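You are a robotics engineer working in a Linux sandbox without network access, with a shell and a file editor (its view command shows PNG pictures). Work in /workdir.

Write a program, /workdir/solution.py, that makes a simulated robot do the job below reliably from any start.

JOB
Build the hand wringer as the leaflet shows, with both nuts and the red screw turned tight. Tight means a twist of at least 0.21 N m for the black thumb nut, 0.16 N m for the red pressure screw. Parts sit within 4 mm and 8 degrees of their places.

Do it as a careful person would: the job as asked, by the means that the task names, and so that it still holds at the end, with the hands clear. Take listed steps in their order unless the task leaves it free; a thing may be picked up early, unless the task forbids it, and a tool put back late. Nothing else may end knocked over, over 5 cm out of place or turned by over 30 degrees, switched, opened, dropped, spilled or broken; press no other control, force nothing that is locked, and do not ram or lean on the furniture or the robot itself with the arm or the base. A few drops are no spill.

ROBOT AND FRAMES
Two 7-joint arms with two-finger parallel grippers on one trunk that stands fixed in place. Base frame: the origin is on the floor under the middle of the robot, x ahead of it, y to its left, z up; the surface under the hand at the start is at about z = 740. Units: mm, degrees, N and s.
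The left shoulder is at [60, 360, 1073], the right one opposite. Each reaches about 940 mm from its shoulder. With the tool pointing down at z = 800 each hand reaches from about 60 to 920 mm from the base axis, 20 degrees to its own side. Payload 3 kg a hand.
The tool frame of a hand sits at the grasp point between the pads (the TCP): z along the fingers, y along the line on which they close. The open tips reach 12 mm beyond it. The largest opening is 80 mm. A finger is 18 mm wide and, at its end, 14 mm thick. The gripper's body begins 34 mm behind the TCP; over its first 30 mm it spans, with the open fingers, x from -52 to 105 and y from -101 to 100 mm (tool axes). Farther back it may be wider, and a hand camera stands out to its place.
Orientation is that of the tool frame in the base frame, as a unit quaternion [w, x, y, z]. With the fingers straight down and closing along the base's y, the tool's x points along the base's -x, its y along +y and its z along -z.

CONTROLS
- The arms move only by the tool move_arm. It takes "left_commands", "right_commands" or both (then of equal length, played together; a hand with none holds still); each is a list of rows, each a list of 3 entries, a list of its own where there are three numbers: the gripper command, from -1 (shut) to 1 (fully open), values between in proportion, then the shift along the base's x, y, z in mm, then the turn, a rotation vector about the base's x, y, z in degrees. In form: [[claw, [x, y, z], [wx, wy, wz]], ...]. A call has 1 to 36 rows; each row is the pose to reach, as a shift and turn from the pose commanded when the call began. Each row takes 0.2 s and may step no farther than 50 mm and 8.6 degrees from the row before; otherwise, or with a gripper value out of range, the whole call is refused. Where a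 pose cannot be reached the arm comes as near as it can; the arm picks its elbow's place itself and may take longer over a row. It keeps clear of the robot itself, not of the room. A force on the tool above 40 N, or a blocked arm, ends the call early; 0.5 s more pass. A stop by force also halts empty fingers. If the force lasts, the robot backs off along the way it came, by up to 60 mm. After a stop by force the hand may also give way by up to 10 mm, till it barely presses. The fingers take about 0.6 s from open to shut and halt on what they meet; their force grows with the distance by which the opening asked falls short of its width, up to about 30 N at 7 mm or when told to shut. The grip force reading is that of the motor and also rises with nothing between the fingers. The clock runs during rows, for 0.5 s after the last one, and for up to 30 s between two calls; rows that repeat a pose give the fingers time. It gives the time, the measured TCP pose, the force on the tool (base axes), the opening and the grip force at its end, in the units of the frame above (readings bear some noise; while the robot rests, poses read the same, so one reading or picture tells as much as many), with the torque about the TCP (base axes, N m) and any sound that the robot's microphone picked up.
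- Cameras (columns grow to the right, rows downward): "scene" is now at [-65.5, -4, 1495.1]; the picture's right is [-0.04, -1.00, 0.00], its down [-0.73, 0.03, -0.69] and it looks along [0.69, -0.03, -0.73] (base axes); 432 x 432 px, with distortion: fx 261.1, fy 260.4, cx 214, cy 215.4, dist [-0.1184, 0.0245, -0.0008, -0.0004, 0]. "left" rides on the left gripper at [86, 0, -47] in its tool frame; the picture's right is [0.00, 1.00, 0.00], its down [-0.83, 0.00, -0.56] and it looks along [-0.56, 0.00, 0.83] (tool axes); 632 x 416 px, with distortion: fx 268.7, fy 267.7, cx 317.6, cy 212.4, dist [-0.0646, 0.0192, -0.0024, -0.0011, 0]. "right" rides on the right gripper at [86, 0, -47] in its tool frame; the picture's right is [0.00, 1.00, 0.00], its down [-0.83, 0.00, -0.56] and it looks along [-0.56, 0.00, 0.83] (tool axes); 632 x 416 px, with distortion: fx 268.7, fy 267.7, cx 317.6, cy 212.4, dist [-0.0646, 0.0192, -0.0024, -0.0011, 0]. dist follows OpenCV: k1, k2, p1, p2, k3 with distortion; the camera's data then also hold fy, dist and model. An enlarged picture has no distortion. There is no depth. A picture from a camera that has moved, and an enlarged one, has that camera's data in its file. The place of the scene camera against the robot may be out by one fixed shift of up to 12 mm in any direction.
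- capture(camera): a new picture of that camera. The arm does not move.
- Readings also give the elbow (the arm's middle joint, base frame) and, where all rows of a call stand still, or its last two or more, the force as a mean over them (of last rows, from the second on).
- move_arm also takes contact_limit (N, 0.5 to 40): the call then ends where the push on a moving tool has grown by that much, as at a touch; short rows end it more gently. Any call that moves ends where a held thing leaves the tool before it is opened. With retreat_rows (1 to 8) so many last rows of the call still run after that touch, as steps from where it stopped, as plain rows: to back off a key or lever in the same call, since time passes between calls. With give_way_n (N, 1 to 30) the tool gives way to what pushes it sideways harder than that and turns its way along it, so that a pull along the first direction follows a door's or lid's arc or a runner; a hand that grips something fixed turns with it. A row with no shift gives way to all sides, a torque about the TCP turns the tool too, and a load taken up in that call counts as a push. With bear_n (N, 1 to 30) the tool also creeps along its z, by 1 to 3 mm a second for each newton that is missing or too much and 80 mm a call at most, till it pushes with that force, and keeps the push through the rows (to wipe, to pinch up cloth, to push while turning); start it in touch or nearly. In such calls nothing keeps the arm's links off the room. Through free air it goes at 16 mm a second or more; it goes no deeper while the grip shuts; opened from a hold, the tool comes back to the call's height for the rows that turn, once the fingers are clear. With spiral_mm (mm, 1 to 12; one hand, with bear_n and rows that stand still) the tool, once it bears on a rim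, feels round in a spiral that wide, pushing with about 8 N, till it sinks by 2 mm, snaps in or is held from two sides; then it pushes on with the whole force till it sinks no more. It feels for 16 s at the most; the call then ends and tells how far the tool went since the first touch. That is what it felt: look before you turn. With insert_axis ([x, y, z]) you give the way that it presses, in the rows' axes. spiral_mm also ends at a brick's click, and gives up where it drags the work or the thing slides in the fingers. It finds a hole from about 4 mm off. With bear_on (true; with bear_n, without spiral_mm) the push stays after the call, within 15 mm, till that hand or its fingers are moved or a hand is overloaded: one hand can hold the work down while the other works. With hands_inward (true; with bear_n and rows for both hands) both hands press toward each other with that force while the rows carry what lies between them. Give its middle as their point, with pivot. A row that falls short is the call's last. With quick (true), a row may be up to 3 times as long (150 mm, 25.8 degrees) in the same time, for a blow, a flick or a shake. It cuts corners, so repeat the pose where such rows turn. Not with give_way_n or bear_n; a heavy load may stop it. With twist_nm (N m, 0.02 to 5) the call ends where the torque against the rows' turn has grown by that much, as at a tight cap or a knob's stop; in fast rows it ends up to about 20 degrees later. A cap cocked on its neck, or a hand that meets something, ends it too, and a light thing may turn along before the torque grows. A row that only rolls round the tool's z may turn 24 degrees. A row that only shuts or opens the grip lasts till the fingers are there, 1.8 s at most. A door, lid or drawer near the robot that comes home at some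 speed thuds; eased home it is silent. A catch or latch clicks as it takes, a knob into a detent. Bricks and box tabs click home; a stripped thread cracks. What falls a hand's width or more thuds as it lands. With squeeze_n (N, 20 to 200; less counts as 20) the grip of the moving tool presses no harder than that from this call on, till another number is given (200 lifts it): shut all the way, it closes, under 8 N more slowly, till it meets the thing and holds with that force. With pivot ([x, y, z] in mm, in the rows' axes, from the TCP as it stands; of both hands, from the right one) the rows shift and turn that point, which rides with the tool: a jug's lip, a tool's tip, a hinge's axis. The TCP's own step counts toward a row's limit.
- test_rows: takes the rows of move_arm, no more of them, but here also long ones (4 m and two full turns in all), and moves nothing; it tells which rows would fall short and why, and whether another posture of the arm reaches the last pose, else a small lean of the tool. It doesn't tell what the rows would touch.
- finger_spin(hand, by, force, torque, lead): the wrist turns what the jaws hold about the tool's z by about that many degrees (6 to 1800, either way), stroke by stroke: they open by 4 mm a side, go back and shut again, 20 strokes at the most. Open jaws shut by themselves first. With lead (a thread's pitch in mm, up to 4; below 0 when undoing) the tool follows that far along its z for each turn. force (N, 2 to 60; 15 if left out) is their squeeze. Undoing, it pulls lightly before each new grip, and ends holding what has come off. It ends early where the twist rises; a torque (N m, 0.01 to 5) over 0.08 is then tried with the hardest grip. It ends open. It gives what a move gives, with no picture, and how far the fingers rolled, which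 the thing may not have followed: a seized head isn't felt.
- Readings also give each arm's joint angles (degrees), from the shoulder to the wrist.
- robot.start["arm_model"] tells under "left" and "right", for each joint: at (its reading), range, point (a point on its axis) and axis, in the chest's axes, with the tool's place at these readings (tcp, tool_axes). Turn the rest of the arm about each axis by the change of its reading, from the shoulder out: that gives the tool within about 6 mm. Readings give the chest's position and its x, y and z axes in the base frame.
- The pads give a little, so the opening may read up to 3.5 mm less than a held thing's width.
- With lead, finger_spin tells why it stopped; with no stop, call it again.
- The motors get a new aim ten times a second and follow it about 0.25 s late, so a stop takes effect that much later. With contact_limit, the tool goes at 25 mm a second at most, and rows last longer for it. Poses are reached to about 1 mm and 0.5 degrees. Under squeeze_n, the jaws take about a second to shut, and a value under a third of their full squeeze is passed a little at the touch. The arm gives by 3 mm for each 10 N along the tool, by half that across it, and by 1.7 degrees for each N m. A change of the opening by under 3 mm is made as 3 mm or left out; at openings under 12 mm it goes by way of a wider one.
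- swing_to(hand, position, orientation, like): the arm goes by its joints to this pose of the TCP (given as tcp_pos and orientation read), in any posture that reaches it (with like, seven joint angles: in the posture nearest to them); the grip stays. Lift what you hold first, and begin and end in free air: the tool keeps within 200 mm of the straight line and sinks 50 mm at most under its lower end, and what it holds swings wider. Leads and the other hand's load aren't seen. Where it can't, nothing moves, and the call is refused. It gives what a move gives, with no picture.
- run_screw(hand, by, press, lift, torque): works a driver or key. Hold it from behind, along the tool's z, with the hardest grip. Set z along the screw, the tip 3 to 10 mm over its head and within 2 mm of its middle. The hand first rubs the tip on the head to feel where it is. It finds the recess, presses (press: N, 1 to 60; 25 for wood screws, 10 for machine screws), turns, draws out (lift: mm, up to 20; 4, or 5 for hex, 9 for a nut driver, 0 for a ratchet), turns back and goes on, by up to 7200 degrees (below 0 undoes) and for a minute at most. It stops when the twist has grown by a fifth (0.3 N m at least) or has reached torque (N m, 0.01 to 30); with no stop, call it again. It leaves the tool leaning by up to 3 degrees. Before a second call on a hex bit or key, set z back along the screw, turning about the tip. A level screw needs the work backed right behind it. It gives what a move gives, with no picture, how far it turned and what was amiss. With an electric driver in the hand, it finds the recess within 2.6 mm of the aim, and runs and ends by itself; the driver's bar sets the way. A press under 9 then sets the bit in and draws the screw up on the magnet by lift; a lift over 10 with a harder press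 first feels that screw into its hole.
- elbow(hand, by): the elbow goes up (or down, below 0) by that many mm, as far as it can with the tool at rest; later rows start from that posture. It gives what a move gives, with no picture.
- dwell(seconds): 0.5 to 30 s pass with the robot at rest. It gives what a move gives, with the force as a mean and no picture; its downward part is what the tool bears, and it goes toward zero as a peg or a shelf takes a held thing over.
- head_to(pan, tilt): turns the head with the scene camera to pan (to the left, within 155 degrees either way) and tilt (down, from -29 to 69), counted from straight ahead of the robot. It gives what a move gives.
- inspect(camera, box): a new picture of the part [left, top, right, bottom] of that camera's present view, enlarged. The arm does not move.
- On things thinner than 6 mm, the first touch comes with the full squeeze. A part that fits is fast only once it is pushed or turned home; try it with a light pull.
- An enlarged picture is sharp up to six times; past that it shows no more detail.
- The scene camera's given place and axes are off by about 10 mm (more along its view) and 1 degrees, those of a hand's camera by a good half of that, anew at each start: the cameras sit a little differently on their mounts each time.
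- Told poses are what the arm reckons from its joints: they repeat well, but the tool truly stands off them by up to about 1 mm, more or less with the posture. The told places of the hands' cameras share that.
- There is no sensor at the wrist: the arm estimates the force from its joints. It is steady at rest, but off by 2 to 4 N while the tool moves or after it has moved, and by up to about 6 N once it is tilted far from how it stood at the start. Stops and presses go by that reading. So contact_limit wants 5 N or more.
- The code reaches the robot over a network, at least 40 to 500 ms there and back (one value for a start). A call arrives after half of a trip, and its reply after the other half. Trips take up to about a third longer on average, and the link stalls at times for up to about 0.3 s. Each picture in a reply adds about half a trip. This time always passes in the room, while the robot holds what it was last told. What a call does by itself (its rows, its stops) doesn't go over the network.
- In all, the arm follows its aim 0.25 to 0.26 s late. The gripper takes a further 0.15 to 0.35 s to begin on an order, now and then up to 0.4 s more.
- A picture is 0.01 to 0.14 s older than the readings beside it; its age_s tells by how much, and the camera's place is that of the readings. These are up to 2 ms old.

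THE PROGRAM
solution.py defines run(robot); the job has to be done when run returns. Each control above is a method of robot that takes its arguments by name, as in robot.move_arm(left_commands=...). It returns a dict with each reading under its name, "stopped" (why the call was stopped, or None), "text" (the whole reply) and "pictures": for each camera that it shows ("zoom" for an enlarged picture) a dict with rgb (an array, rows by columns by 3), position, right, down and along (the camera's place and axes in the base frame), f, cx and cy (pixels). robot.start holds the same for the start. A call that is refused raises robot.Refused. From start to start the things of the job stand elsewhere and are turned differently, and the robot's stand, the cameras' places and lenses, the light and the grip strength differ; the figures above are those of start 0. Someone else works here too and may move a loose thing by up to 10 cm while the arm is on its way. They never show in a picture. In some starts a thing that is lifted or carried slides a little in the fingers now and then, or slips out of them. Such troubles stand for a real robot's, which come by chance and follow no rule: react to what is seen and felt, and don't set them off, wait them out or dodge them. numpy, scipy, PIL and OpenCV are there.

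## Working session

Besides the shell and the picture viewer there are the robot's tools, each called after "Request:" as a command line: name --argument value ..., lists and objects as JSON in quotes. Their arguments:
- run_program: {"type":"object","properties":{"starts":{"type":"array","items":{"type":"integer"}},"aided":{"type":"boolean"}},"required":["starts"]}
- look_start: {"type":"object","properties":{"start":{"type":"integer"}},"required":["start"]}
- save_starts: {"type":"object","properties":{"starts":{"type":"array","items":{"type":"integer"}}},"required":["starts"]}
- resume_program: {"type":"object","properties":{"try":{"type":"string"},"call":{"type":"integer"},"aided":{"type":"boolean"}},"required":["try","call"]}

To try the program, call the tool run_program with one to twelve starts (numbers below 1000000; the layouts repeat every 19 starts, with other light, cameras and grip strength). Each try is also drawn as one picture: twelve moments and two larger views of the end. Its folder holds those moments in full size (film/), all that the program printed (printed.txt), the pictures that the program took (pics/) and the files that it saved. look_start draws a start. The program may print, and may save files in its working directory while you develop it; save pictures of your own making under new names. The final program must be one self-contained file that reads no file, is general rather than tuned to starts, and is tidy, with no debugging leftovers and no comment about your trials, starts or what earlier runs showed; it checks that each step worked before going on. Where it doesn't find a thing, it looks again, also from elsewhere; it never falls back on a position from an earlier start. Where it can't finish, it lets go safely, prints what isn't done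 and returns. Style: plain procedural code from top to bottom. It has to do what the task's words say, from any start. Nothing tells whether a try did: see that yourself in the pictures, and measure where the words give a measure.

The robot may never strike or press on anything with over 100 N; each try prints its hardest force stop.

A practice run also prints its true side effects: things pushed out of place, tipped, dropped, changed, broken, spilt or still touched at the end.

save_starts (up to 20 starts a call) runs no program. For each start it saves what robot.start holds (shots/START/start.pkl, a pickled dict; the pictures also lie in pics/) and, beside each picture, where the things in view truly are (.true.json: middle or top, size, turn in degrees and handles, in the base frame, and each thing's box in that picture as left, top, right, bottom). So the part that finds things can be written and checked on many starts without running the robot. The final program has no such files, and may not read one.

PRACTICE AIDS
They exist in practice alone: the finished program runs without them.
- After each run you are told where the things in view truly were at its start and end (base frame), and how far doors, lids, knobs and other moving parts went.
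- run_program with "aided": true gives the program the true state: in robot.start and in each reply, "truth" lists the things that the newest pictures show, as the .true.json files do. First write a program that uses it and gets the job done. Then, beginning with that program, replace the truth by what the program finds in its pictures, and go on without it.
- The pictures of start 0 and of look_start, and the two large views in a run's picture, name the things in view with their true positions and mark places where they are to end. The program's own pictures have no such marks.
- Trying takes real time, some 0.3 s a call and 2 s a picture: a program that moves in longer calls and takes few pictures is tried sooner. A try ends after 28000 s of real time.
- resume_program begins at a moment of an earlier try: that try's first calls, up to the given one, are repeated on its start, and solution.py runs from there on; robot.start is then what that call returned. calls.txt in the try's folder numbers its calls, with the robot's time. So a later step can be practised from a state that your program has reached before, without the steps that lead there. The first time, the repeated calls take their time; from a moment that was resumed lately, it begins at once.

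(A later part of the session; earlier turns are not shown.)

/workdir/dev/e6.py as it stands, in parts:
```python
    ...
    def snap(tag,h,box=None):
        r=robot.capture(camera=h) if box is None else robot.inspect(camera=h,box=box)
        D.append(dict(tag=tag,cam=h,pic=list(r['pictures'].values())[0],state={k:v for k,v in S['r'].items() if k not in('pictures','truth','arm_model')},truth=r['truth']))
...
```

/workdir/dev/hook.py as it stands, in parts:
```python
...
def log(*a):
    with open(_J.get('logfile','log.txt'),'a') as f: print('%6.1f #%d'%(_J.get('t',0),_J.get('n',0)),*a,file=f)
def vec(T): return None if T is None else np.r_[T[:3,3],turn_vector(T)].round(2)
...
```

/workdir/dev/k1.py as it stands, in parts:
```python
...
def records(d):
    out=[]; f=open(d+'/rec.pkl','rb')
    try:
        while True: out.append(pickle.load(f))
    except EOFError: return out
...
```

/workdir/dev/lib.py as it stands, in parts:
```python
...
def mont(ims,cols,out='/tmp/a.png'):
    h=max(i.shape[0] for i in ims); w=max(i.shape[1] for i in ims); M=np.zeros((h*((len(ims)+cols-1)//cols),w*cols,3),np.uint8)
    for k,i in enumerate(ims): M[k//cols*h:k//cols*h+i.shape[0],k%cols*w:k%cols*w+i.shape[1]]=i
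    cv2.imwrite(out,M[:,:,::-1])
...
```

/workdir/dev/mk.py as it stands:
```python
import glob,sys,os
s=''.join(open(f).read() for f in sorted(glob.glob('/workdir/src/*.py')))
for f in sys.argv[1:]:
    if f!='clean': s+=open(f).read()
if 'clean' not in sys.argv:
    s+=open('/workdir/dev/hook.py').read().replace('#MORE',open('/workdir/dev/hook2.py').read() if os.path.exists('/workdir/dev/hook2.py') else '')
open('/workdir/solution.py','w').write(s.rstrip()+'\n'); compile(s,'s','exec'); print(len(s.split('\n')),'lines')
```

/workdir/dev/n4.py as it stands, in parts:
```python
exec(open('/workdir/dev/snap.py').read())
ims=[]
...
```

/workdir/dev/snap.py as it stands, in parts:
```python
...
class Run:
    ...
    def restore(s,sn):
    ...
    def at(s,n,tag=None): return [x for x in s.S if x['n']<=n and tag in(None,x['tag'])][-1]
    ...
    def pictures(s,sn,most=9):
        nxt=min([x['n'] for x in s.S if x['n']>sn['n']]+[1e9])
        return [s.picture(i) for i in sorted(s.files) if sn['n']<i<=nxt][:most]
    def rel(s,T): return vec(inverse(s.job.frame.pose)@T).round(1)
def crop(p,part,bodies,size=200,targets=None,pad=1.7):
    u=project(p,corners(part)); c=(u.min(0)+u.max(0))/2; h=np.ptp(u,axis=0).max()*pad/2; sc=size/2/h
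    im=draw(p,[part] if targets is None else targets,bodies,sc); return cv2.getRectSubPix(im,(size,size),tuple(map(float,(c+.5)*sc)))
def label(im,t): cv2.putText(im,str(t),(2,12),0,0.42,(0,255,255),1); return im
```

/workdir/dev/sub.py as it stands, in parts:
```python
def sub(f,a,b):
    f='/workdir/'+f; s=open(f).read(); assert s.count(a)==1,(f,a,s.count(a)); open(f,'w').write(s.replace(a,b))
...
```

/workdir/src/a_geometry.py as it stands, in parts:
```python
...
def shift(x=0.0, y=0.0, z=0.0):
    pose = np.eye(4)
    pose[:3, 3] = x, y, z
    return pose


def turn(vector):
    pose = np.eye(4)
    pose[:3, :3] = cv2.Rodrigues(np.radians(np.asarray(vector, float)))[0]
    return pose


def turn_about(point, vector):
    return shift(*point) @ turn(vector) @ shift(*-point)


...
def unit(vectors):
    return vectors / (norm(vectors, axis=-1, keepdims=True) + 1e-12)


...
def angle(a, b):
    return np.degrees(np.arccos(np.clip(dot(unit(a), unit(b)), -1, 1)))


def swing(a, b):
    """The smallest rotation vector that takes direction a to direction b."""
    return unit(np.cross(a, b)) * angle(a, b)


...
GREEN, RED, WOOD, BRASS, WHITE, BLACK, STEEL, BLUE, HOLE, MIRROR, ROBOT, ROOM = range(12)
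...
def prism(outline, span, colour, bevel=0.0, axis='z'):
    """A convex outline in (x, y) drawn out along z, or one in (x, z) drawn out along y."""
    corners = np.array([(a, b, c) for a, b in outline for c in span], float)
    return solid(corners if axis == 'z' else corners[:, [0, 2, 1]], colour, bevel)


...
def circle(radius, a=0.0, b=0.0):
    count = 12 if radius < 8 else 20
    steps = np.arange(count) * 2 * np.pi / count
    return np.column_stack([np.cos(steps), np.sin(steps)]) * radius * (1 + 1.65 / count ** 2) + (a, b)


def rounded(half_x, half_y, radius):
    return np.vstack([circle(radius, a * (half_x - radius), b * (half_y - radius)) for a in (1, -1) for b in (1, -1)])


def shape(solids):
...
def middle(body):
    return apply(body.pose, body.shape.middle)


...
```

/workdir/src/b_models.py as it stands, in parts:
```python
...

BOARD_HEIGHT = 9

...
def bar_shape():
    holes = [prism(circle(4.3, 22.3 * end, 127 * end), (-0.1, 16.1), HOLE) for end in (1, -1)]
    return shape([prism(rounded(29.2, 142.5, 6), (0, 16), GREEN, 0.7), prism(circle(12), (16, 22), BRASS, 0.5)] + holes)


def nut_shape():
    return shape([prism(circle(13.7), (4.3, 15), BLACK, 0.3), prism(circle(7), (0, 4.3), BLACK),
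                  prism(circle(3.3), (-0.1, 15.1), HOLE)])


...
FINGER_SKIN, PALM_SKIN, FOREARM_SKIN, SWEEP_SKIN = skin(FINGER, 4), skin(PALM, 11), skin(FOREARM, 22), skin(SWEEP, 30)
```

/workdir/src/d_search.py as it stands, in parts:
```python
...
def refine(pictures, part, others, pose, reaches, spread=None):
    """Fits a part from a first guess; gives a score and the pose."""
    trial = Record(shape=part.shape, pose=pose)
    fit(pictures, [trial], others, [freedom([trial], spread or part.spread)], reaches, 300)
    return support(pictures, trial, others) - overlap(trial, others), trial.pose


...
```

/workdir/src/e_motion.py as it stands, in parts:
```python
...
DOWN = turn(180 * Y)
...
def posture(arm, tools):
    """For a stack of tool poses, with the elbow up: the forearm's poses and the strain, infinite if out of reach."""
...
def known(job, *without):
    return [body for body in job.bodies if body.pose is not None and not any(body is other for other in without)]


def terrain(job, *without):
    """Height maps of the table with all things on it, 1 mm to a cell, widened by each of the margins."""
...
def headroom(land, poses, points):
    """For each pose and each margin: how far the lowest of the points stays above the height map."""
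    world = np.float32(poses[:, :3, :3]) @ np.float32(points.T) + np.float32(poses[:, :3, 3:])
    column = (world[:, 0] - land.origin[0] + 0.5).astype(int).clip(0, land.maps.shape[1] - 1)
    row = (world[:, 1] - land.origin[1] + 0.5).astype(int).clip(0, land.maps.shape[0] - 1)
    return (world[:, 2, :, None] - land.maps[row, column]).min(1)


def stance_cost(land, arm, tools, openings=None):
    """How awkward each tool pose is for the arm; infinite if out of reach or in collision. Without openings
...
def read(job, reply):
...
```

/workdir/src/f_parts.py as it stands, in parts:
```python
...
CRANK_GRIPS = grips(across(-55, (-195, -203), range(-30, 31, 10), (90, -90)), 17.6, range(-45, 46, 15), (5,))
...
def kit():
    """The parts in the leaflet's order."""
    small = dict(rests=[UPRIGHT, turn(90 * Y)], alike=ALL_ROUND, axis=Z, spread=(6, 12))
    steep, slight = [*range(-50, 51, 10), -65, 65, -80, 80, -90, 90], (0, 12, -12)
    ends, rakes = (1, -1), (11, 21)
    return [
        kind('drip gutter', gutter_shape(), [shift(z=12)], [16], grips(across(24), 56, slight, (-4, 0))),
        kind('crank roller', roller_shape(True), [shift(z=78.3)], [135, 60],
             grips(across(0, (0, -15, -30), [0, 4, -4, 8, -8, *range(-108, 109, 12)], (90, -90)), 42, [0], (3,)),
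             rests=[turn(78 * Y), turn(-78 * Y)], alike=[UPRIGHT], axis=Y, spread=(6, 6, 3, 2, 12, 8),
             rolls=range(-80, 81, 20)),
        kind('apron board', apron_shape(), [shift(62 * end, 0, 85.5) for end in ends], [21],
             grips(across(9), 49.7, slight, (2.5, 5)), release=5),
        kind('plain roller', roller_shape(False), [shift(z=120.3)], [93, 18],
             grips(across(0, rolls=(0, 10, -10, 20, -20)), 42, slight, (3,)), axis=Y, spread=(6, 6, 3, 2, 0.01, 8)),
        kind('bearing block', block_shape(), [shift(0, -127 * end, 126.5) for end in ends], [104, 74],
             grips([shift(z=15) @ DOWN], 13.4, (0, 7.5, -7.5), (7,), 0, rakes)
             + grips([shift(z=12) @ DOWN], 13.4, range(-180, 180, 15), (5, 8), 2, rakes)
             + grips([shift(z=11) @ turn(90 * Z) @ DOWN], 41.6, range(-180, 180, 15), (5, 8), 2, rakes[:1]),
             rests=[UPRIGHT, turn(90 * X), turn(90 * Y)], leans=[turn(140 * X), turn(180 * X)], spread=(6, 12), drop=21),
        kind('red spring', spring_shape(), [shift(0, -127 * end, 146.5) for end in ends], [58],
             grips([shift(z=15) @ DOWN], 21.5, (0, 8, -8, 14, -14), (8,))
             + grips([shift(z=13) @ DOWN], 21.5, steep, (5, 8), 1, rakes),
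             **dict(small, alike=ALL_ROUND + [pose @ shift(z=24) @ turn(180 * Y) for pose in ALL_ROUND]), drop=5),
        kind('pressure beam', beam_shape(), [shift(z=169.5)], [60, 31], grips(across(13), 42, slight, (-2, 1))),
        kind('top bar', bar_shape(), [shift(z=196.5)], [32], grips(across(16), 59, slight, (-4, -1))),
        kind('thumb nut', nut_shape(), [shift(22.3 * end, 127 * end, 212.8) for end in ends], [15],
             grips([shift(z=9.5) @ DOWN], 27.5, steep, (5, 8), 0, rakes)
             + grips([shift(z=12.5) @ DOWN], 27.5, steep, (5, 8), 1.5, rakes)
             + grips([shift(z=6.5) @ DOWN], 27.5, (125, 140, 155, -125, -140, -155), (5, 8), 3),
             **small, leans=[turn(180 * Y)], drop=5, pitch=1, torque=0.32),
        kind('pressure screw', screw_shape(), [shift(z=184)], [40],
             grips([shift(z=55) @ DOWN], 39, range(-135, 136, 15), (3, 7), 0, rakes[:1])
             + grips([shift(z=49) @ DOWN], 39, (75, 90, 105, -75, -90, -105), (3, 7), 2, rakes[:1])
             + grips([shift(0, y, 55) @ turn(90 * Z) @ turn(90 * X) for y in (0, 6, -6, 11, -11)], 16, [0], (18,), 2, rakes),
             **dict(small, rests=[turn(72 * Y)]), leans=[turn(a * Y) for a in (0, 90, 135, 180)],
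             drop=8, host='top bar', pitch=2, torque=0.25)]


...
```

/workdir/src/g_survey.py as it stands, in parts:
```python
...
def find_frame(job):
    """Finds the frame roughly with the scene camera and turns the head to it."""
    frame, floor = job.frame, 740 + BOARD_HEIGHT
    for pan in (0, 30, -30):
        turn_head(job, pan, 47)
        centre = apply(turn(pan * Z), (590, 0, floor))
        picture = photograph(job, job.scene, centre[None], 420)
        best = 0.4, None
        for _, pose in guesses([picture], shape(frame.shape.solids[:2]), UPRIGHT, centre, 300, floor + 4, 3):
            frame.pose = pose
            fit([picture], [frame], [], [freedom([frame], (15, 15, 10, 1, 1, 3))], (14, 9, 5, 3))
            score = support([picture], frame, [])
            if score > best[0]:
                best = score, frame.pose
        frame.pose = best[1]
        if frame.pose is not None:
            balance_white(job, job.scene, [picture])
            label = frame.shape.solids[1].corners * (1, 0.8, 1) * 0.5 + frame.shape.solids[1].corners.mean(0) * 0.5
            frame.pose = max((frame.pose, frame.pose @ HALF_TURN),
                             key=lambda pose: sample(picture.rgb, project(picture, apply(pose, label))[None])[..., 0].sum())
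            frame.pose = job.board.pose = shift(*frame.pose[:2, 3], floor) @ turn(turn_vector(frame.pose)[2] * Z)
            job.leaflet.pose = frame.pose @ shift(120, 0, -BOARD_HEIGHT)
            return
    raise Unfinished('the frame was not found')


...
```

View /tmp/a.png

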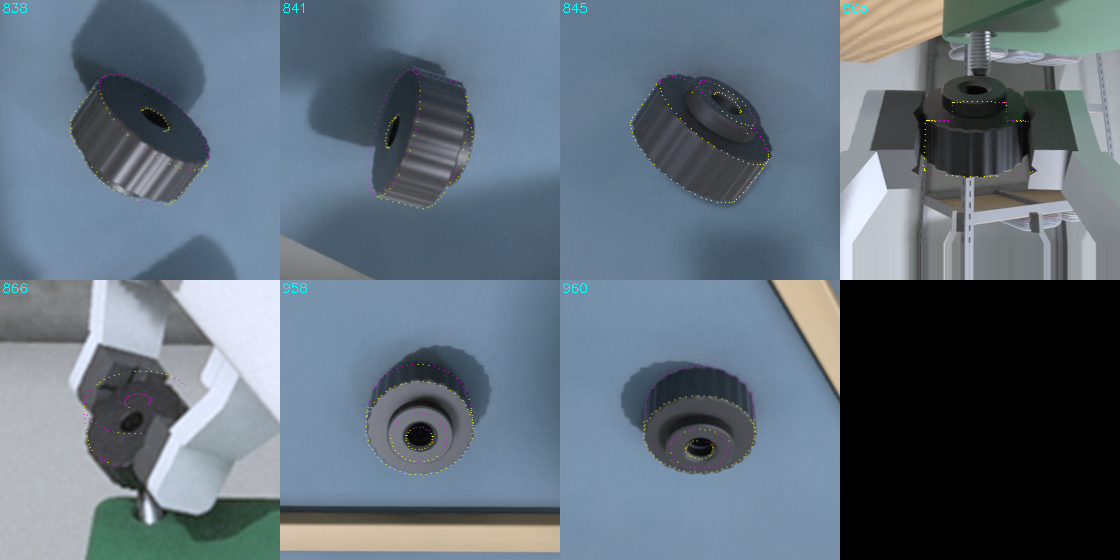

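```bash
cd /workdir; cat > dev/F <<'EOF'
#!/bin/bash
sed 's/  */ /g; s/\[ /[/g; s/ \]/]/g; s/stopped in row \([0-9]*\) ([a-z]* hand): the/r\1/; s/force on the tool changed by.*/touch/; s/tool in part/in/; s/; the commanded.*//' /workdir/runs/$1/log.txt | grep -v -E "${X:-elbow}"
EOF
chmod +x dev/F; for s in 1 3 4 5 6 7 8 9 14 15 16 18; do dev/F 020_start$s | grep -E "left the tool|FAILED|swing" | cut -c1-110 | sed "s/^/$s: /" | head -n 6; done; echo; dev/F 020_start4 | awk '/DONE drip/{f=1} /DONE crank/{exit} f' | cut -c1-140; echo;  dev/F 020_start1 | awk '/DONE crank/{f=1} /DONE apron/{exit} f' | grep -v crank| cut -c1-140 | head -n 12
```

```text
1:  284.2 #151 move_arm left [458.9, 293.4, 1012.2] F [0.2, 0.6, -0.3] o 29.9 r9 held thing left the tool
1:  284.2 #151 TRAVEL FAILED left [577.37 -29.92 898.02 127.24 127.3 0.01] [458.9 293.4 1012.2 9. 179.77 -0.72]
1:  359.2 #185 move_arm left [450.6, 314.9, 797.1] F [0.1, -2.0, -0.1] o 25.5 r7 held thing left the tool
1:  437.8 #221 move_arm left [450.0, 314.6, 822.7] F [0.5, -1.3, -1.2] o 39.6 r11 held thing left the tool
3:  589.2 #315 move_arm left [700.5, 339.9, 828.6] F [2.1, -2.8, -0.2] o 0.0 r1 held thing left the tool
3:  589.2 #315 TRAVEL FAILED left [616.13 -126.33 1030.48 0.05 -172.55 -0.08] [700.5 339.9 828.6 0.17 -172.32 -0.
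3:  854.3 #447 swing_to right [38.7, -52.3, -40.0, 134.7, -30.6, 89.8, -48.5] 
3:  867.9 #453 swing_to right [38.8, -52.3, -40.1, 134.7, -30.6, 89.9, -48.3] 
3:  994.7 #553 move_arm left [445.3, -79.6, 813.1] F [1.2, -1.8, 2.0] o 0.0 r9 held thing left the tool
3:  994.7 #553 TRAVEL FAILED left [444.4 -79.39 812.67 -160. -42.39 -44.95] [445.3 -79.6 813.1 -160.23 -42.17 -44
5:  145.1 #62 move_arm right [442.5, -435.8, 823.1] F [0.1, -0.3, -1.4] o 31.6 r11 held thing left the tool
5:  557.0 #288 move_arm left [394.7, 215.1, 956.9] F [-1.2, 1.1, -0.9] o 0.0 r5 held thing left the tool
5:  557.0 #288 TRAVEL FAILED left [515.83 -29.86 994.88 -121.97 -122.12 10.61] [394.7 215.1 956.9 -170.24 0.34 -0
6: 2149.7 #911 move_arm left [589.9, -130.4, 1003.9] F [1.1, 0.9, -4.3] o 0.0 r6 held thing left the tool
6: 2281.0 #958 move_arm left [589.4, -129.7, 1005.0] F [0.9, -1.5, -4.0] o 0.0 r7 held thing left the tool
6: 2412.8 #1006 move_arm left [590.3, -129.8, 1002.5] F [0.3, 0.1, -3.8] o 0.0 r6 held thing left the tool
6: 2546.7 #1055 move_arm left [590.5, -130.0, 1002.6] F [-0.4, -0.7, -1.6] o 0.0 r6 held thing left the tool
6: 2712.2 #1118 move_arm left [589.7, -128.8, 1002.7] F [1.0, 0.7, -2.6] o 0.0 r6 held thing left the tool
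6: 2847.9 #1168 move_arm left [589.8, -129.6, 1002.7] F [0.4, 0.7, -4.9] o 0.0 r6 held thing left the tool
7: 1549.7 #805 move_arm left [590.2, 176.8, 1001.1] F [0.6, 1.5, -1.3] o 0.0 r6 held thing left the tool
9:  132.6 #57 move_arm right [472.6, -384.9, 806.5] F [0.4, -0.8, -1.6] o 45.1 r8 held thing left the tool
9:  439.9 #237 move_arm left [468.6, 446.7, 793.4] F [1.4, 1.3, 0.1] o 39.6 r6 held thing left the tool
9:  973.2 #577 swing_to left [40.2, -53.0, -40.8, 134.5, -31.5, 90.6, -47.7] 
9: 1214.1 #742 swing_to left [40.2, -53.1, -40.7, 134.6, -31.6, 90.6, -47.4] 
9: 1253.0 #763 move_arm left [638.2, 326.1, 791.6] F [0.4, 0.0, 1.1] o 0.0 r6 held thing left the tool
9: 1401.1 #882 swing_to left [40.2, -53.0, -40.7, 134.6, -31.4, 90.5, -47.6] 
14:  311.1 #150 move_arm left [566.7, 278.4, 1011.8] F [1.6, 1.6, -0.2] o 27.5 r13 held thing left the tool
14:  311.1 #150 TRAVEL FAILED left [676.92 0.39 898.73 127.3 127.25 -0.01] [566.7 278.4 1011.8 41.91 174.82 0.]
14:  871.2 #452 move_arm left [701.8, 226.7, 819.1] F [1.9, 2.6, -0.8] o 0.0 r11 held thing left the tool
14: 1116.5 #612 swing_to left [46.1, -57.3, -43.1, 134.0, -35.3, 93.9, -43.5] 
14: 1140.0 #623 swing_to left [46.2, -57.3, -43.1, 134.0, -35.5, 93.9, -43.3] 
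15: 1080.2 #514 move_arm left [583.9, 205.2, 1025.0] F [0.0, -0.1, 0.3] o 0.0 r13 held thing left the tool
15: 1080.2 #514 TRAVEL FAILED left [514.81 124.9 1000.2 -125.57 -96.47 -33.71] [583.9 205.2 1025. -6.97 -159.4 4.5
15: 1265.9 #634 swing_to left [46.2, -57.4, -43.3, 133.9, -35.2, 93.8, -43.4] 
15: 1409.9 #738 swing_to left [46.3, -57.4, -43.1, 134.0, -35.4, 93.9, -43.3] 
15: 1457.3 #758 move_arm left [590.7, 277.8, 1024.0] F [-2.5, 1.5, 1.1] o 0.0 r8 held thing left the tool
15: 1457.3 #758 TRAVEL FAILED left [519.07 133.6 999.26 112.84 65.17 -71.81] [590.7 277.8 1024. 1.88 -151.91 -4.7]

 171.0 #74 DONE drip gutter [1.6 0.7]
 180.5 #80 look crank roller True [-149.2 15.6 20.8 -0.1 77.9 -0.1] 0.83 1.3
 180.5 #80 plan crank roller left 3.1 w 42 56 pick [-149.6 15.6 23.8 4.7 -4.9 -89.9] put [-0.2 0. 81.3 3.1 -3.1 -90.] 0.3
 198.6 #87 grasp True 41.8 [-149.2 14.7 20.8 -0.1 77.9 -0.1] 0.85
 206.1 #91 measure False [-0.2 -0.1 244.9 -0.3 79.7 -0.4] in [-3. 0. 0.3 64.8 -64.8 -72.] 0.17 1.2
 206.1 #91 insert False 41.8
 219.4 #97 measure True [-173.3 -114.6 73.7 100.7 26.8 -116.8] in [-1.3 8.8 0.7 67.5 -67.7 -71.3] 0.32 0.4
 227.2 #100 put down
 237.2 #105 look crank roller True [-165.8 -130.1 23.8 101.1 24.7 -116.9] 0.73 1.5
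 237.2 #105 plan crank roller right 3.6 w 42 56 pick [-165.7 -129.9 26.8 -3.4 -0.2 -60.5] put [-0.2 0. 81.3 -3.1 -3.1 90.] 0.3
 255.7 #112 grasp True 41.8 [-167.5 -130.3 23.8 101.1 24.6 -116.9] 0.97
 267.0 #117 measure True [-0.9 2.1 245.2 -0.4 81. 0.2] in [-2.7 -1.7 1.8 -65.6 -65.6 71.4] 0.47 0.4
 270.2 #120 measure True [1.3 -1.6 212.4 0.5 80.7 0.3] in [-3.8 -0.8 0.3 -65.3 -65.5 71.5] 0.43 0.3
 271.9 #123 measure True [0.1 0.2 212.8 -0.4 80.8 0.2] in [-3.8 -0.8 0.4 -65.4 -65.5 71.5] 0.43 0.3
 273.6 #126 measure True [-0. 0.2 213.3 0.1 80.9 -0.2] in [-3.5 -0.9 0.8 -65.4 -65.5 71.5] 0.43 0.3
 281.9 #131 measure True [0.6 0.2 138.8 0.2 80.8 -0.2] in [-2.4 -1.5 0.3 -65.4 -65.4 71.6] 0.75 0.3
 283.7 #134 measure True [-0.2 0.2 138.8 -0.1 80.8 0.3] in [-3.3 -1.3 0.2 -65.6 -65.5 71.6] 0.74 0.3
 285.4 #137 measure True [-0.1 0.2 138.6 -0.1 80.8 0.3] in [-2.8 -1.5 0.4 -65.6 -65.5 71.6] 0.74 0.3
 292.7 #142 measure True [0.1 0.1 78.5 0.2 80.9 0.4] in [-1.9 -1.7 0.4 -65.7 -65.7 71.4] 0.84 0.4
 292.7 #142 insert True 41.8
 306.8 #150 look crank roller True [0.6 0. 79.1 -0.2 -10.9 0.] 0.67 1.5

 263.5 #143 look apron board True [-95. 314.2 5.6 -0.3 -0. 90.] 0.96 1.5
 263.5 #143 plan apron board left 3.4 w 49.7 63.7 pick [-65. 314.2 19.7 -0.2 -0.2 -0.] put [62. -30. 99.5 -0. -0. -90.] 0.3
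 278.8 #149 grasp True 49.5 [-94.4 315.3 5.6 0. -0.3 -90.] 0.96
 284.2 #151 move_arm left [458.9, 293.4, 1012.2] F [0.2, 0.6, -0.3] o 29.9 r9 held thing left the tool
 284.2 #151 TRAVEL FAILED left [577.37 -29.92 898.02 127.24 127.3 0.01] [458.9 293.4 1012.2 9. 179.77 -0.72]
 284.2 #151 insert False 29.9
 318.6 #172 stock 8.7 [('apron boa', [-95.0, 397.0, 6.0]), ('apron boa', [-97.0, 314.0, 6.0]), ('plain rol', [-90.0, 226.0, 21.0]), ('bearin
 342.2 #178 look apron board True [-96.7 314. 5.4 -0.1 -0.2 -89.8] 0.96 1.7
 342.2 #178 plan apron board left 3.4 w 49.7 63.7 pick [-66.7 314.2 19.4 -0.2 -0. 0.2] put [62. -30. 99.5 -0. -0. -90.] 0.3
 357.5 #184 grasp True 49.5 [-95. 314.9 5.4 -0.1 -0.2 -89.8] 0.9
 359.2 #185 move_arm left [450.6, 314.9, 797.1] F [0.1, -2.0, -0.1] o 25.5 r7 held thing left the tool
 395.4 #207 stock 8.5 [('apron boa', [-95.0, 397.0, 7.0]), ('apron boa', [-96.0, 314.0, 7.0]), ('plain rol', [-90.0, 226.0, 21.0]), ('bearin
```

```bash
cd /workdir; for s in 1 4 5 6 7 8 9 14 15 16 18; do dev/F 020_start$s | awk -v s=$s '/DONE top bar/{f=1} f&&/grasp True/{g=$6" "$7" "$8; n=0; t=""} /finger_spin/{n+=$14; t=t" "$7} /tighten/{print s,g,n,t,$4}'; done; dev/F 020_start8 | grep -B14 "tighten False" | head -n 7 | cut -c1-140; python3 - <<'EOF'
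import sys; sys.argv=['x']
exec(open('/workdir/dev/snap.py').read())
R=records('/workdir/runs/020_start8')
for i in (829,836,841): print(i,R[i][1],R[i][2]['text'][-330:].replace('\n',' / '), R[i][2]['right_moment'], R[i][2]['right_joint angles'])
EOF
```

```text
1 [21.4 128.2 216.9 2191  978.7] 978.7] 978.2] 979.5] True
4 [20.9 128.2 217. 2575  979.6] 978.0] 977.4] 978.8] True
4 [84. -340. 0.2 2344  981.1] 978.4] 976.6] 976.2] True
5 [22.9 127.3 217.1 2171  982.1] 981.7] 980.4] 980.5] True
6 [21.8 128.2 216.6 2539  980.9] 978.5] 978.7] 980.8] True
6 [89.7 -370. 0. 3041  977.2] 975.9] 976.3] 978.8] 978.0] True
7 [24.6 129.7 216.8 2162  980.8] 978.8] 978.7] 980.0] True
8 [84.2 -340. -0.4 5712  977.8] 974.8] 976.2] 977.9] 977.2] 978.2] 978.9] 979.6] False
9 [85.3 -338.6 0.3 2171  981.2] 978.5] 977.1] 979.3] True
14 [21.2 127.2 217.5 3854  981.7] 979.5] 977.3] 979.8] 979.2] 979.3] True
15 [83.4 -339.7 -0. 2177  978.7] 976.6] 976.7] 978.7] True
15 [-23. -128.4 216.5 2161  980.6] 978.6] 978.6] 980.6] True
16 [22.1 129.1 216.9 2404  980.4] 978.3] 976.7] 980.0] True
18 [23.4 128.5 217.1 2224  980.6] 978.7] 976.8] 980.1] True
1518.8 #815 grasp True 26.8 [84.2 -340. -0.4 0.1 0. 49.] 0.63
1529.9 #821 measure True [22.1 126.8 256.8 0.8 -0.5 134.8] in [-0. -1.3 15.9 0.1 0.5 -0.] 0.86 0.3
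1533.0 #824 measure True [22.5 127.2 228.5 -0. -0.1 134.8] in [0. -1.2 15.1 0. 0.5 -0.1] 0.76 0.3
1535.8 #825 move_arm right [538.1, 227.9, 980.4] F [-0.7, 0.6, -0.4] o 26.7 r4 touch
1535.8 #827 measure True [22.5 126.8 216.6 -0. -0.3 134.8] in [0.2 -1.2 16.3 -0. 0.5 -0.] 0.79 0.3
1535.8 #827 insert True 26.7
1578.9 #828 finger_spin right [538.0, 228.1, 977.8] F [-1.7, 0.3, 1.1] o 41.9 720.0 
829 {'hand': 'right', 'by': 720, 'lead': 1, 'torque': 0.32} moment: [0.05, -0.18, 0.18] / right_opening: 41.9 / right_grip_force: 0.0 / right_joint angles: [52.5, 45.6, -2.6, 64.1, 1.9, 71.2, 95.5] / right_elbow: [236.0, -137.1, 1235.1] / chest position: [-0.1, -0.0, 1073.1] / chest axes: [[1.0, 0.0, 0.0], [0.0, 1.0, 0.0], [0.0, 0.0, 1.0]] / head pan, tilt: [0.0, 47.0] / fingers rolled: 720.0 / strokes: 5 [0.05, -0.18, 0.18] [52.5, 45.6, -2.6, 64.1, 1.9, 71.2, 95.5]
836 {'hand': 'right', 'by': 720, 'lead': 1, 'torque': 0.32} oment: [-0.05, -0.18, 0.04] / right_opening: 41.5 / right_grip_force: 0.1 / right_joint angles: [52.1, 45.2, -2.2, 64.7, 2.4, 70.6, 97.2] / right_elbow: [236.0, -139.1, 1237.0] / chest position: [-0.1, -0.0, 1073.1] / chest axes: [[1.0, 0.0, 0.0], [0.0, 1.0, 0.0], [0.0, 0.0, 1.0]] / head pan, tilt: [0.0, 47.0] / fingers rolled: 711.0 / strokes: 6 [-0.05, -0.18, 0.04] [52.1, 45.2, -2.2, 64.7, 2.4, 70.6, 97.2]
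841 {'hand': 'right', 'by': 720, 'lead': 1, 'torque': 0.32} ment: [-0.02, -0.29, -0.01] / right_opening: 41.9 / right_grip_force: 0.1 / right_joint angles: [42.8, 46.5, 13.1, 62.7, -9.4, 73.3, 2.9] / right_elbow: [255.8, -153.1, 1232.1] / chest position: [-0.1, -0.0, 1073.1] / chest axes: [[1.0, 0.0, 0.0], [0.0, 1.0, 0.0], [0.0, 0.0, 1.0]] / head pan, tilt: [0.0, 47.0] / fingers rolled: 720.0 / strokes: 6 [-0.02, -0.29, -0.01] [42.8, 46.5, 13.1, 62.7, -9.4, 73.3, 2.9]
```

```bash
cd /workdir; export OMP_NUM_THREADS=1; cat src/a_geometry.py | sed -n 60,150p; cat > dev/n5.py <<'EOF'
exec(open('/workdir/dev/snap.py').read())
r=Run('020_start3'); cases=[]
sn=r.at(843,'look'); job,part,arm=r.restore(sn); P=[p for p in r.pictures(sn,4) if p.cam!='scene'][:3]
job,part,arm=r.restore(r.at(846,'grasp')); pose=part.pose; pose=turn_about(middle(part),swing(pose[:3,2],unit(pose[:3,2]*(1,1,0))))@pose; cases.append((P,pose,known(job,part)))
sn=r.at(9999,'look'); job,part,arm=r.restore(sn); P=[p for p in r.pictures(sn,4) if p.cam!='scene'][:3]
job,part,arm=r.restore(r.S[-1]); cases.append((P,part.pose,known(job,part)))
def nut(R,h0,h1,rn,rh): return shape([prism(circle(R), (h0, h1), BLACK, 0.3), prism(circle(rn), (0, h0), BLACK), prism(circle(rh), (-0.1, h1+.1), HOLE)])
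def ev(v):
    part.shape=nut(*v); return [refine(P,part,o,pose,(3,2,1.5,1,1)) for P,pose,o in cases]
v=[13.7,5,15,8,3.5]
for it in range(2):
  for k,st in enumerate((.2,.5,.5,.4,.3)):
    c=[list(v) for _ in range(3)]; c[1][k]+=st; c[2][k]-=st
    sc=[sum(x[0] for x in ev(u)) for u in c]; v=c[int(np.argmax(sc))]; print(np.round(v,1),np.round(sc,2))
ims=[]
for (sc,pose),(P,_,o) in zip(ev(v),cases):
    part.pose=pose; print(sc,r.rel(pose),angle(pose[:3,2],Z))
    for p in P: ims.append(label(crop(p,part,known(job),240,[part],1.3),p.n))
mont(ims,5)
EOF
python3 dev/n5.py
```

```text
def angle(a, b):
    return np.degrees(np.arccos(np.clip(dot(unit(a), unit(b)), -1, 1)))


def swing(a, b):
    """The smallest rotation vector that takes direction a to direction b."""
    return unit(np.cross(a, b)) * angle(a, b)


# ---------------------------------------------------------------- solids

GREEN, RED, WOOD, BRASS, WHITE, BLACK, STEEL, BLUE, HOLE, MIRROR, ROBOT, ROOM = range(12)


def solid(corners, colour, bevel=0.0):
    """A convex solid: its corners, its face planes and points along its edges."""
    hull = ConvexHull(np.asarray(corners, float))
    normals, edges = hull.equations[:, :3], []
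    for face, k in product(range(len(normals)), range(3)):
        other = hull.neighbors[face, k]
        if other > face and normals[face] @ normals[other] < 0.9999:
            a, b = hull.points[hull.simplices[face, [k - 1, k - 2]]]
            count = int(norm(b - a) / 1.5) + 1
            along = (np.arange(count)[:, None] + 0.5) / count
            shared = [*unit(b - a), *normals[face], *normals[other], norm(b - a) / count, bevel]
            edges.append(np.hstack([a + along * (b - a), np.tile(shared, (count, 1))]))
    return Record(corners=hull.points[hull.vertices], planes=np.unique(hull.equations.round(5), axis=0),
                  edges=np.vstack(edges), colour=colour)


def prism(outline, span, colour, bevel=0.0, axis='z'):
    """A convex outline in (x, y) drawn out along z, or one in (x, z) drawn out along y."""
    corners = np.array([(a, b, c) for a, b in outline for c in span], float)
    return solid(corners if axis == 'z' else corners[:, [0, 2, 1]], colour, bevel)


def box(xs, ys, zs, colour, bevel=0.0):
    return solid(list(product(xs, ys, zs)), colour, bevel)


def circle(radius, a=0.0, b=0.0):
    count = 12 if radius < 8 else 20
    steps = np.arange(count) * 2 * np.pi / count
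    return np.column_stack([np.cos(steps), np.sin(steps)]) * radius * (1 + 1.65 / count ** 2) + (a, b)


def rounded(half_x, half_y, radius):
    return np.vstack([circle(radius, a * (half_x - radius), b * (half_y - radius)) for a in (1, -1) for b in (1, -1)])


def shape(solids):
    corners = np.vstack([s.corners for s in solids])
    low, high = corners.min(0), corners.max(0)
    return Record(solids=solids, corners=corners, low=low, high=high, middle=(low + high) / 2,
                  planes=np.vstack([s.planes for s in solids]), colours=np.array([s.colour for s in solids]),
                  starts=np.cumsum([0] + [len(s.planes) for s in solids[:-1]]),
                  edges=np.vstack([s.edges for s in solids]),
                  edge_solid=np.repeat(np.arange(len(solids)), [len(s.edges) for s in solids]))


def middle(body):
    return apply(body.pose, body.shape.middle)


def corners(body):
    return apply(body.pose, body.shape.corners)


def cast(eye, rays, bodies):
    """What each ray from the eye meets first: how far off, which body, which of its solids, what colour."""
    depth = np.full(len(rays), 1e4)
    owner, piece, colour = np.full(len(rays), -1), np.full(len(rays), -1), np.full(len(rays), ROOM)
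    for number, body in enumerate(bodies):
        form, start = body.shape, (eye - body.pose[:3, 3]) @ body.pose[:3, :3]
        way = rays @ body.pose[:3, :3] + 1e-9
        low, high = (form.low - start) / way, (form.high - start) / way
        near = np.flatnonzero(np.minimum(low, high).max(1) < np.maximum(low, high).min(1))
        if len(near) == 0:
            continue
        slope = way[near] @ form.planes[:, :3].T + 1e-12
        reach = -(form.planes[:, :3] @ start + form.planes[:, 3]) / slope
        enter = np.maximum.reduceat(np.where(slope < 0, reach, -1e5), form.starts, axis=1)
        leave = np.minimum.reduceat(np.where(slope > 0, reach, 1e5), form.starts, axis=1)
        enter[(enter > leave) | (enter < 35)] = 1e5
        first = enter.min(1) < depth[near]
        hit = near[first]
        depth[hit], owner[hit], piece[hit] = enter.min(1)[first], number, enter.argmin(1)[first]
        colour[hit] = form.colours[piece[hit]]
    return Record(depth=depth, owner=owner, piece=piece, colour=colour)


[13.9  5.  15.   8.   3.5] [1.21 1.25 1.2 ]
[13.9  4.5 15.   8.   3.5] [1.25 1.18 1.27]
[13.9  4.5 14.5  8.   3.5] [1.27 1.26 1.28]
[13.9  4.5 14.5  8.4  3.5] [1.28 1.28 1.26]
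[13.9  4.5 14.5  8.4  3.5] [1.28 1.26 1.27]
[13.7  4.5 14.5  8.4  3.5] [1.28 1.22 1.28]
[13.7  4.  14.5  8.4  3.5] [1.28 1.19 1.35]
[13.7  4.  14.5  8.4  3.5] [1.35 1.29 1.31]
[13.7  4.  14.5  8.4  3.5] [1.35 1.29 1.35]
[13.7  4.  14.5  8.4  3.5] [1.35 1.31 1.33]
0.644106288587265 [  54.9 -228.6   14.5   56.3   75.2  -58.5] 88.5473123134732
0.7025132730920464 [-136.7 -303.8   15.3   -9.5  178.     1.5] 177.93054325953597
```

View /tmp/a.png

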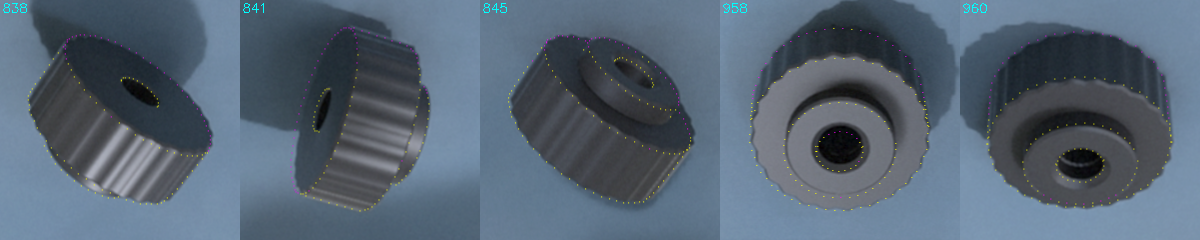

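```bash
cd /workdir; export OMP_NUM_THREADS=1; cat dev/sub.py; cp -r src /tmp/src020; cat > /tmp/ed.py <<'EOF'
exec(open('/workdir/dev/sub.py').read())
sub('b_models',"""prism(circle(13.7), (4.3, 15), BLACK, 0.3), prism(circle(7), (0, 4.3), BLACK),
                  prism(circle(3.3), (-0.1, 15.1), HOLE)""","""prism(circle(13.7), (4.2, 14.8), BLACK, 0.3), prism(circle(8.4), (0.2, 4.2), BLACK),
                  prism(circle(3.4), (0.1, 14.9), HOLE)""")
sub('b_models',"""    return shape([prism(rounded(29.2, 142.5, 6)""","""    holes.append(prism(circle(4.2), (-0.1, 22.1), HOLE))
    return shape([prism(rounded(29.2, 142.5, 6)""")
sub('b_models',"BOARD_HEIGHT = 9","TABLE_HEIGHT, BOARD_HEIGHT = 740, 9")
sub('g_survey',"740 + BOARD_HEIGHT","TABLE_HEIGHT + BOARD_HEIGHT")
for a,b in (("z=12)], [16]","z=11.2)], [17]"),("z=78.3","z=77.8"),("0, 85.5)","0, 85)"),("z=120.3","z=119.8"),("end, 126.5","end, 126"),("end, 146.5","end, 145.8"),("z=169.5","z=168.3"),("z=196.5","z=195.2"),("212.8) for end in ends], [15]","211) for end in ends], [16]"),("z=184)], [40]","z=182.5)], [41]")):
    sub('f_parts',a,b)
EOF
python3 /tmp/ed.py; python3 dev/mk.py; cat > dev/n6.py <<'EOF'
exec(open('/workdir/dev/snap.py').read())
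r=Run('020_start15')
for nm,z,d,w in (('red spring',15,8,21.5),('red spring',13,5,21.5),('bearing block',15,7,13.4),('thumb nut',9.5,8,27.5)):
    sn=[x for x in r.S if x['tag']=='plan' and r.job.bodies[x['part']].name==nm][0]; job,part,arm=r.restore(sn); land=terrain(job,part); arm=job.arms[0]
    posture0=posture
    print(nm,z,d)
    tilts=range(-24,41,4) if 'nut' not in nm else range(-60,91,10)
    print('    ',' '.join('%3d'%t for t in tilts))
    for yaw in (-30,-15,0,15,30) if 'spring' in nm else (0,) if 'block' in nm else (0,90,180):
        out=[]
        for t in tilts:
            T=job.frame.pose@shift(z=part.drop)@part.seats[0]@turn(yaw*Z)@shift(z=z)@DOWN@turn(t*Y)@shift(z=-d)
            c=[stance_cost(land,arm,T[None],o)[0] for o in (None,np.array([w]),np.array([w+12]))]
            out.append(''.join('.' if not np.isfinite(x) else str(min(9,int(x))) for x in c))
        print('%4d'%yaw,' '.join(out))
EOF
python3 dev/n6.py
```

```text
def sub(f,a,b):
    f='/workdir/'+f; s=open(f).read(); assert s.count(a)==1,(f,a,s.count(a)); open(f,'w').write(s.replace(a,b))
def redef(f,name,text):
    import re
    f='/workdir/'+f; s=open(f).read(); m=re.search(r'^def %s\(.*?(?=\n\n\n|\Z)'%name,s,re.S|re.M); assert m,name
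    open(f,'w').write(s[:m.start()]+text.strip('\n')+(s[m.end():] or '\n'))
1525 lines
red spring 15 8
     -24 -20 -16 -12  -8  -4   0   4   8  12  16  20  24  28  32  36  40
 -30 ... ... ... ... ... ... ... ... 4.4 2.4 2.4 5.5 5.5 6.. ... ... ...
 -15 ... ... ... ... ... ... ... 444 242 242 2.2 5.5 ... 6.6 6.6 ... ...
   0 ... ... ... ... ... ... ... 444 222 222 222 555 ... 555 ... ... 777
  15 ... 5.5 5.5 ... ... ... ... 444 242 242 2.2 5.5 ... 5.5 ... ... 6.6
  30 ... ... ... ... ... ... ... ... 4.4 2.4 2.5 5.5 5.5 5.. 6.. 6.. 6..
red spring 13 5
     -24 -20 -16 -12  -8  -4   0   4   8  12  16  20  24  28  32  36  40
 -30 ... ... ... ... ... ... ... ... 4.4 4.4 ... ... ... ... ... ... ...
 -15 ... ... ... ... ... ... ... 444 444 444 ... ... ... ... 6.6 7.7 ...
   0 ... ... ... ... ... ... ... 444 444 444 ... ... ... ... ... ... ...
  15 ... ... ... ... ... ... ... 444 444 444 ... ... ... ... ... ... ...
  30 ... ... ... ... ... ... ... ... 4.4 4.4 ... ... ... ... ... ... ...
bearing block 15 7
     -24 -20 -16 -12  -8  -4   0   4   8  12  16  20  24  28  32  36  40
   0 ... ... ... ... ... ... ... 444 444 444 ... ... ... ... ... ... ...
thumb nut 9.5 8
     -60 -50 -40 -30 -20 -10   0  10  20  30  40  50  60  70  80  90
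   0 ... ... 454 222 111 000 000 000 111 111 121 222 232 444 ... ...
  90 ... ... ... ... ... ... ... 010 111 222 232 444 676 898 ... ...
 180 333 222 222 121 111 000 000 000 111 222 454 999 ... ... ... ...Traceback (most recent call last):
  File "/tmp/ed.py", line 2, in <module>
    sub('b_models',"""prism(circle(13.7), (4.3, 15), BLACK, 0.3), prism(circle(7), (0, 4.3), BLACK),
    ~~~^^^^^^^^^^^^^^^^^^^^^^^^^^^^^^^^^^^^^^^^^^^^^^^^^^^^^^^^^^^^^^^^^^^^^^^^^^^^^^^^^^^^^^^^^^^^^
                      prism(circle(3.3), (-0.1, 15.1), HOLE)""","""prism(circle(13.7), (4.2, 14.8), BLACK, 0.3), prism(circle(8.4), (0.2, 4.2), BLACK),
                      ^^^^^^^^^^^^^^^^^^^^^^^^^^^^^^^^^^^^^^^^^^^^^^^^^^^^^^^^^^^^^^^^^^^^^^^^^^^^^^^^^^^^^^^^^^^^^^^^^^^^^^^^^^^^^^^^^^^^^^^^^^^^^^^^^
                      prism(circle(3.4), (0.1, 14.9), HOLE)""")
                      ^^^^^^^^^^^^^^^^^^^^^^^^^^^^^^^^^^^^^^^^^
  File "<string>", line 2, in sub
FileNotFoundError: [Errno 2] No such file or directory: '/workdir/b_models'
```

```bash
cd /workdir; export OMP_NUM_THREADS=1; sed -i "s#f='/workdir/'+f;#f='/workdir/'+(f if '/' in f else 'src/'+f+'.py');#" dev/sub.py; python3 /tmp/ed.py; python3 dev/mk.py; cat > dev/n7.py <<'EOF'
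exec(open('/workdir/dev/snap.py').read())
for s in (9,1):
  r=Run('020_start%d'%s)
  SS=[x for x in r.S if x['tag']=='look' and r.job.bodies[x['part']].name=='crank roller']
  for sn in (SS[6],SS[-1]):
    job,part,arm=r.restore(sn); land=terrain(job,part); arm=job.arms[1]
    print(s,sn['n'],vec(job.frame.pose),r.rel(part.pose),[(p.name,r.rel(p.pose)[:3].round().tolist()) for p in job.parts if p.seat is None and r.rel(p.pose)[1]<0], r.rel(job.leaflet.pose))
    T=np.array([part.pose@g.start for g in CRANK_GRIPS]); o=np.array([g.opening for g in CRANK_GRIPS])
    fa,c=posture(arm,T); palm=headroom(land,T,PALM_SKIN)[:,1]>3; fore=headroom(land,fa,FOREARM_SKIN)[:,-1]>8
    print(len(T),np.isfinite(c).sum(),palm.sum(),(palm&np.isfinite(c)).sum(),(palm&fore&np.isfinite(c)).sum(),np.isfinite(stance_cost(land,arm,T,o)).sum())
EOF
python3 dev/n7.py
```

```text
1526 lines
9 350 [564.95  49.5  747.83  -0.04   0.    -0.03] [-0.   1.  78.3 -0.  33.7  0. ] [('pressure beam', [-89.0, -260.0, 5.0]), ('top bar', [-89.0, -341.0, 6.0]), ('thumb nut', [94.0, -207.0, 0.0]), ('thumb nut', [86.0, -340.0, -1.0]), ('pressure screw', [87.0, -435.0, 1.0]), ('screw holder', [80.0, -429.0, 0.0])] [ 189.8 -329.6   -9.1    0.     0.    -2. ]
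392 332 28 28 24 24
9 1174 [565.63  48.99 747.84  -0.06   0.03  -0.11] [-0.2  1.1 78.2  0.  34.1 -0. ] [('thumb nut', [94.0, -206.0, 0.0]), ('thumb nut', [85.0, -339.0, -0.0]), ('pressure screw', [90.0, -432.0, 1.0]), ('screw holder', [80.0, -429.0, -0.0])] [ 189.6 -328.8   -9.2    0.    -0.    -1.9]
392 332 42 42 38 38
1 337 [515.37   0.04 747.5   -0.01  -0.01   0.03] [-0.7 -0.1 78.4  0.  30.  -0. ] [('pressure beam', [-90.0, -260.0, 5.0]), ('top bar', [-90.0, -342.0, 6.0]), ('thumb nut', [96.0, -212.0, 0.0]), ('thumb nut', [84.0, -281.0, 0.0]), ('pressure screw', [83.0, -434.0, 2.0]), ('screw holder', [80.0, -430.0, -0.0])] [ 169.5 -374.8   -9.     0.     0.     4. ]
392 332 38 38 26 26
1 790 [515.37   0.04 747.5   -0.01  -0.01   0.03] [-0.2 -0.2 78.3  0.  14.2 -0. ] [('top bar', [-90.0, -342.0, 6.0]), ('thumb nut', [96.0, -212.0, 0.0]), ('thumb nut', [84.0, -281.0, 0.0]), ('pressure screw', [83.0, -434.0, 2.0]), ('screw holder', [80.0, -430.0, -0.0])] [ 169.5 -374.8   -9.     0.     0.     4. ]
392 310 52 44 24 24
```

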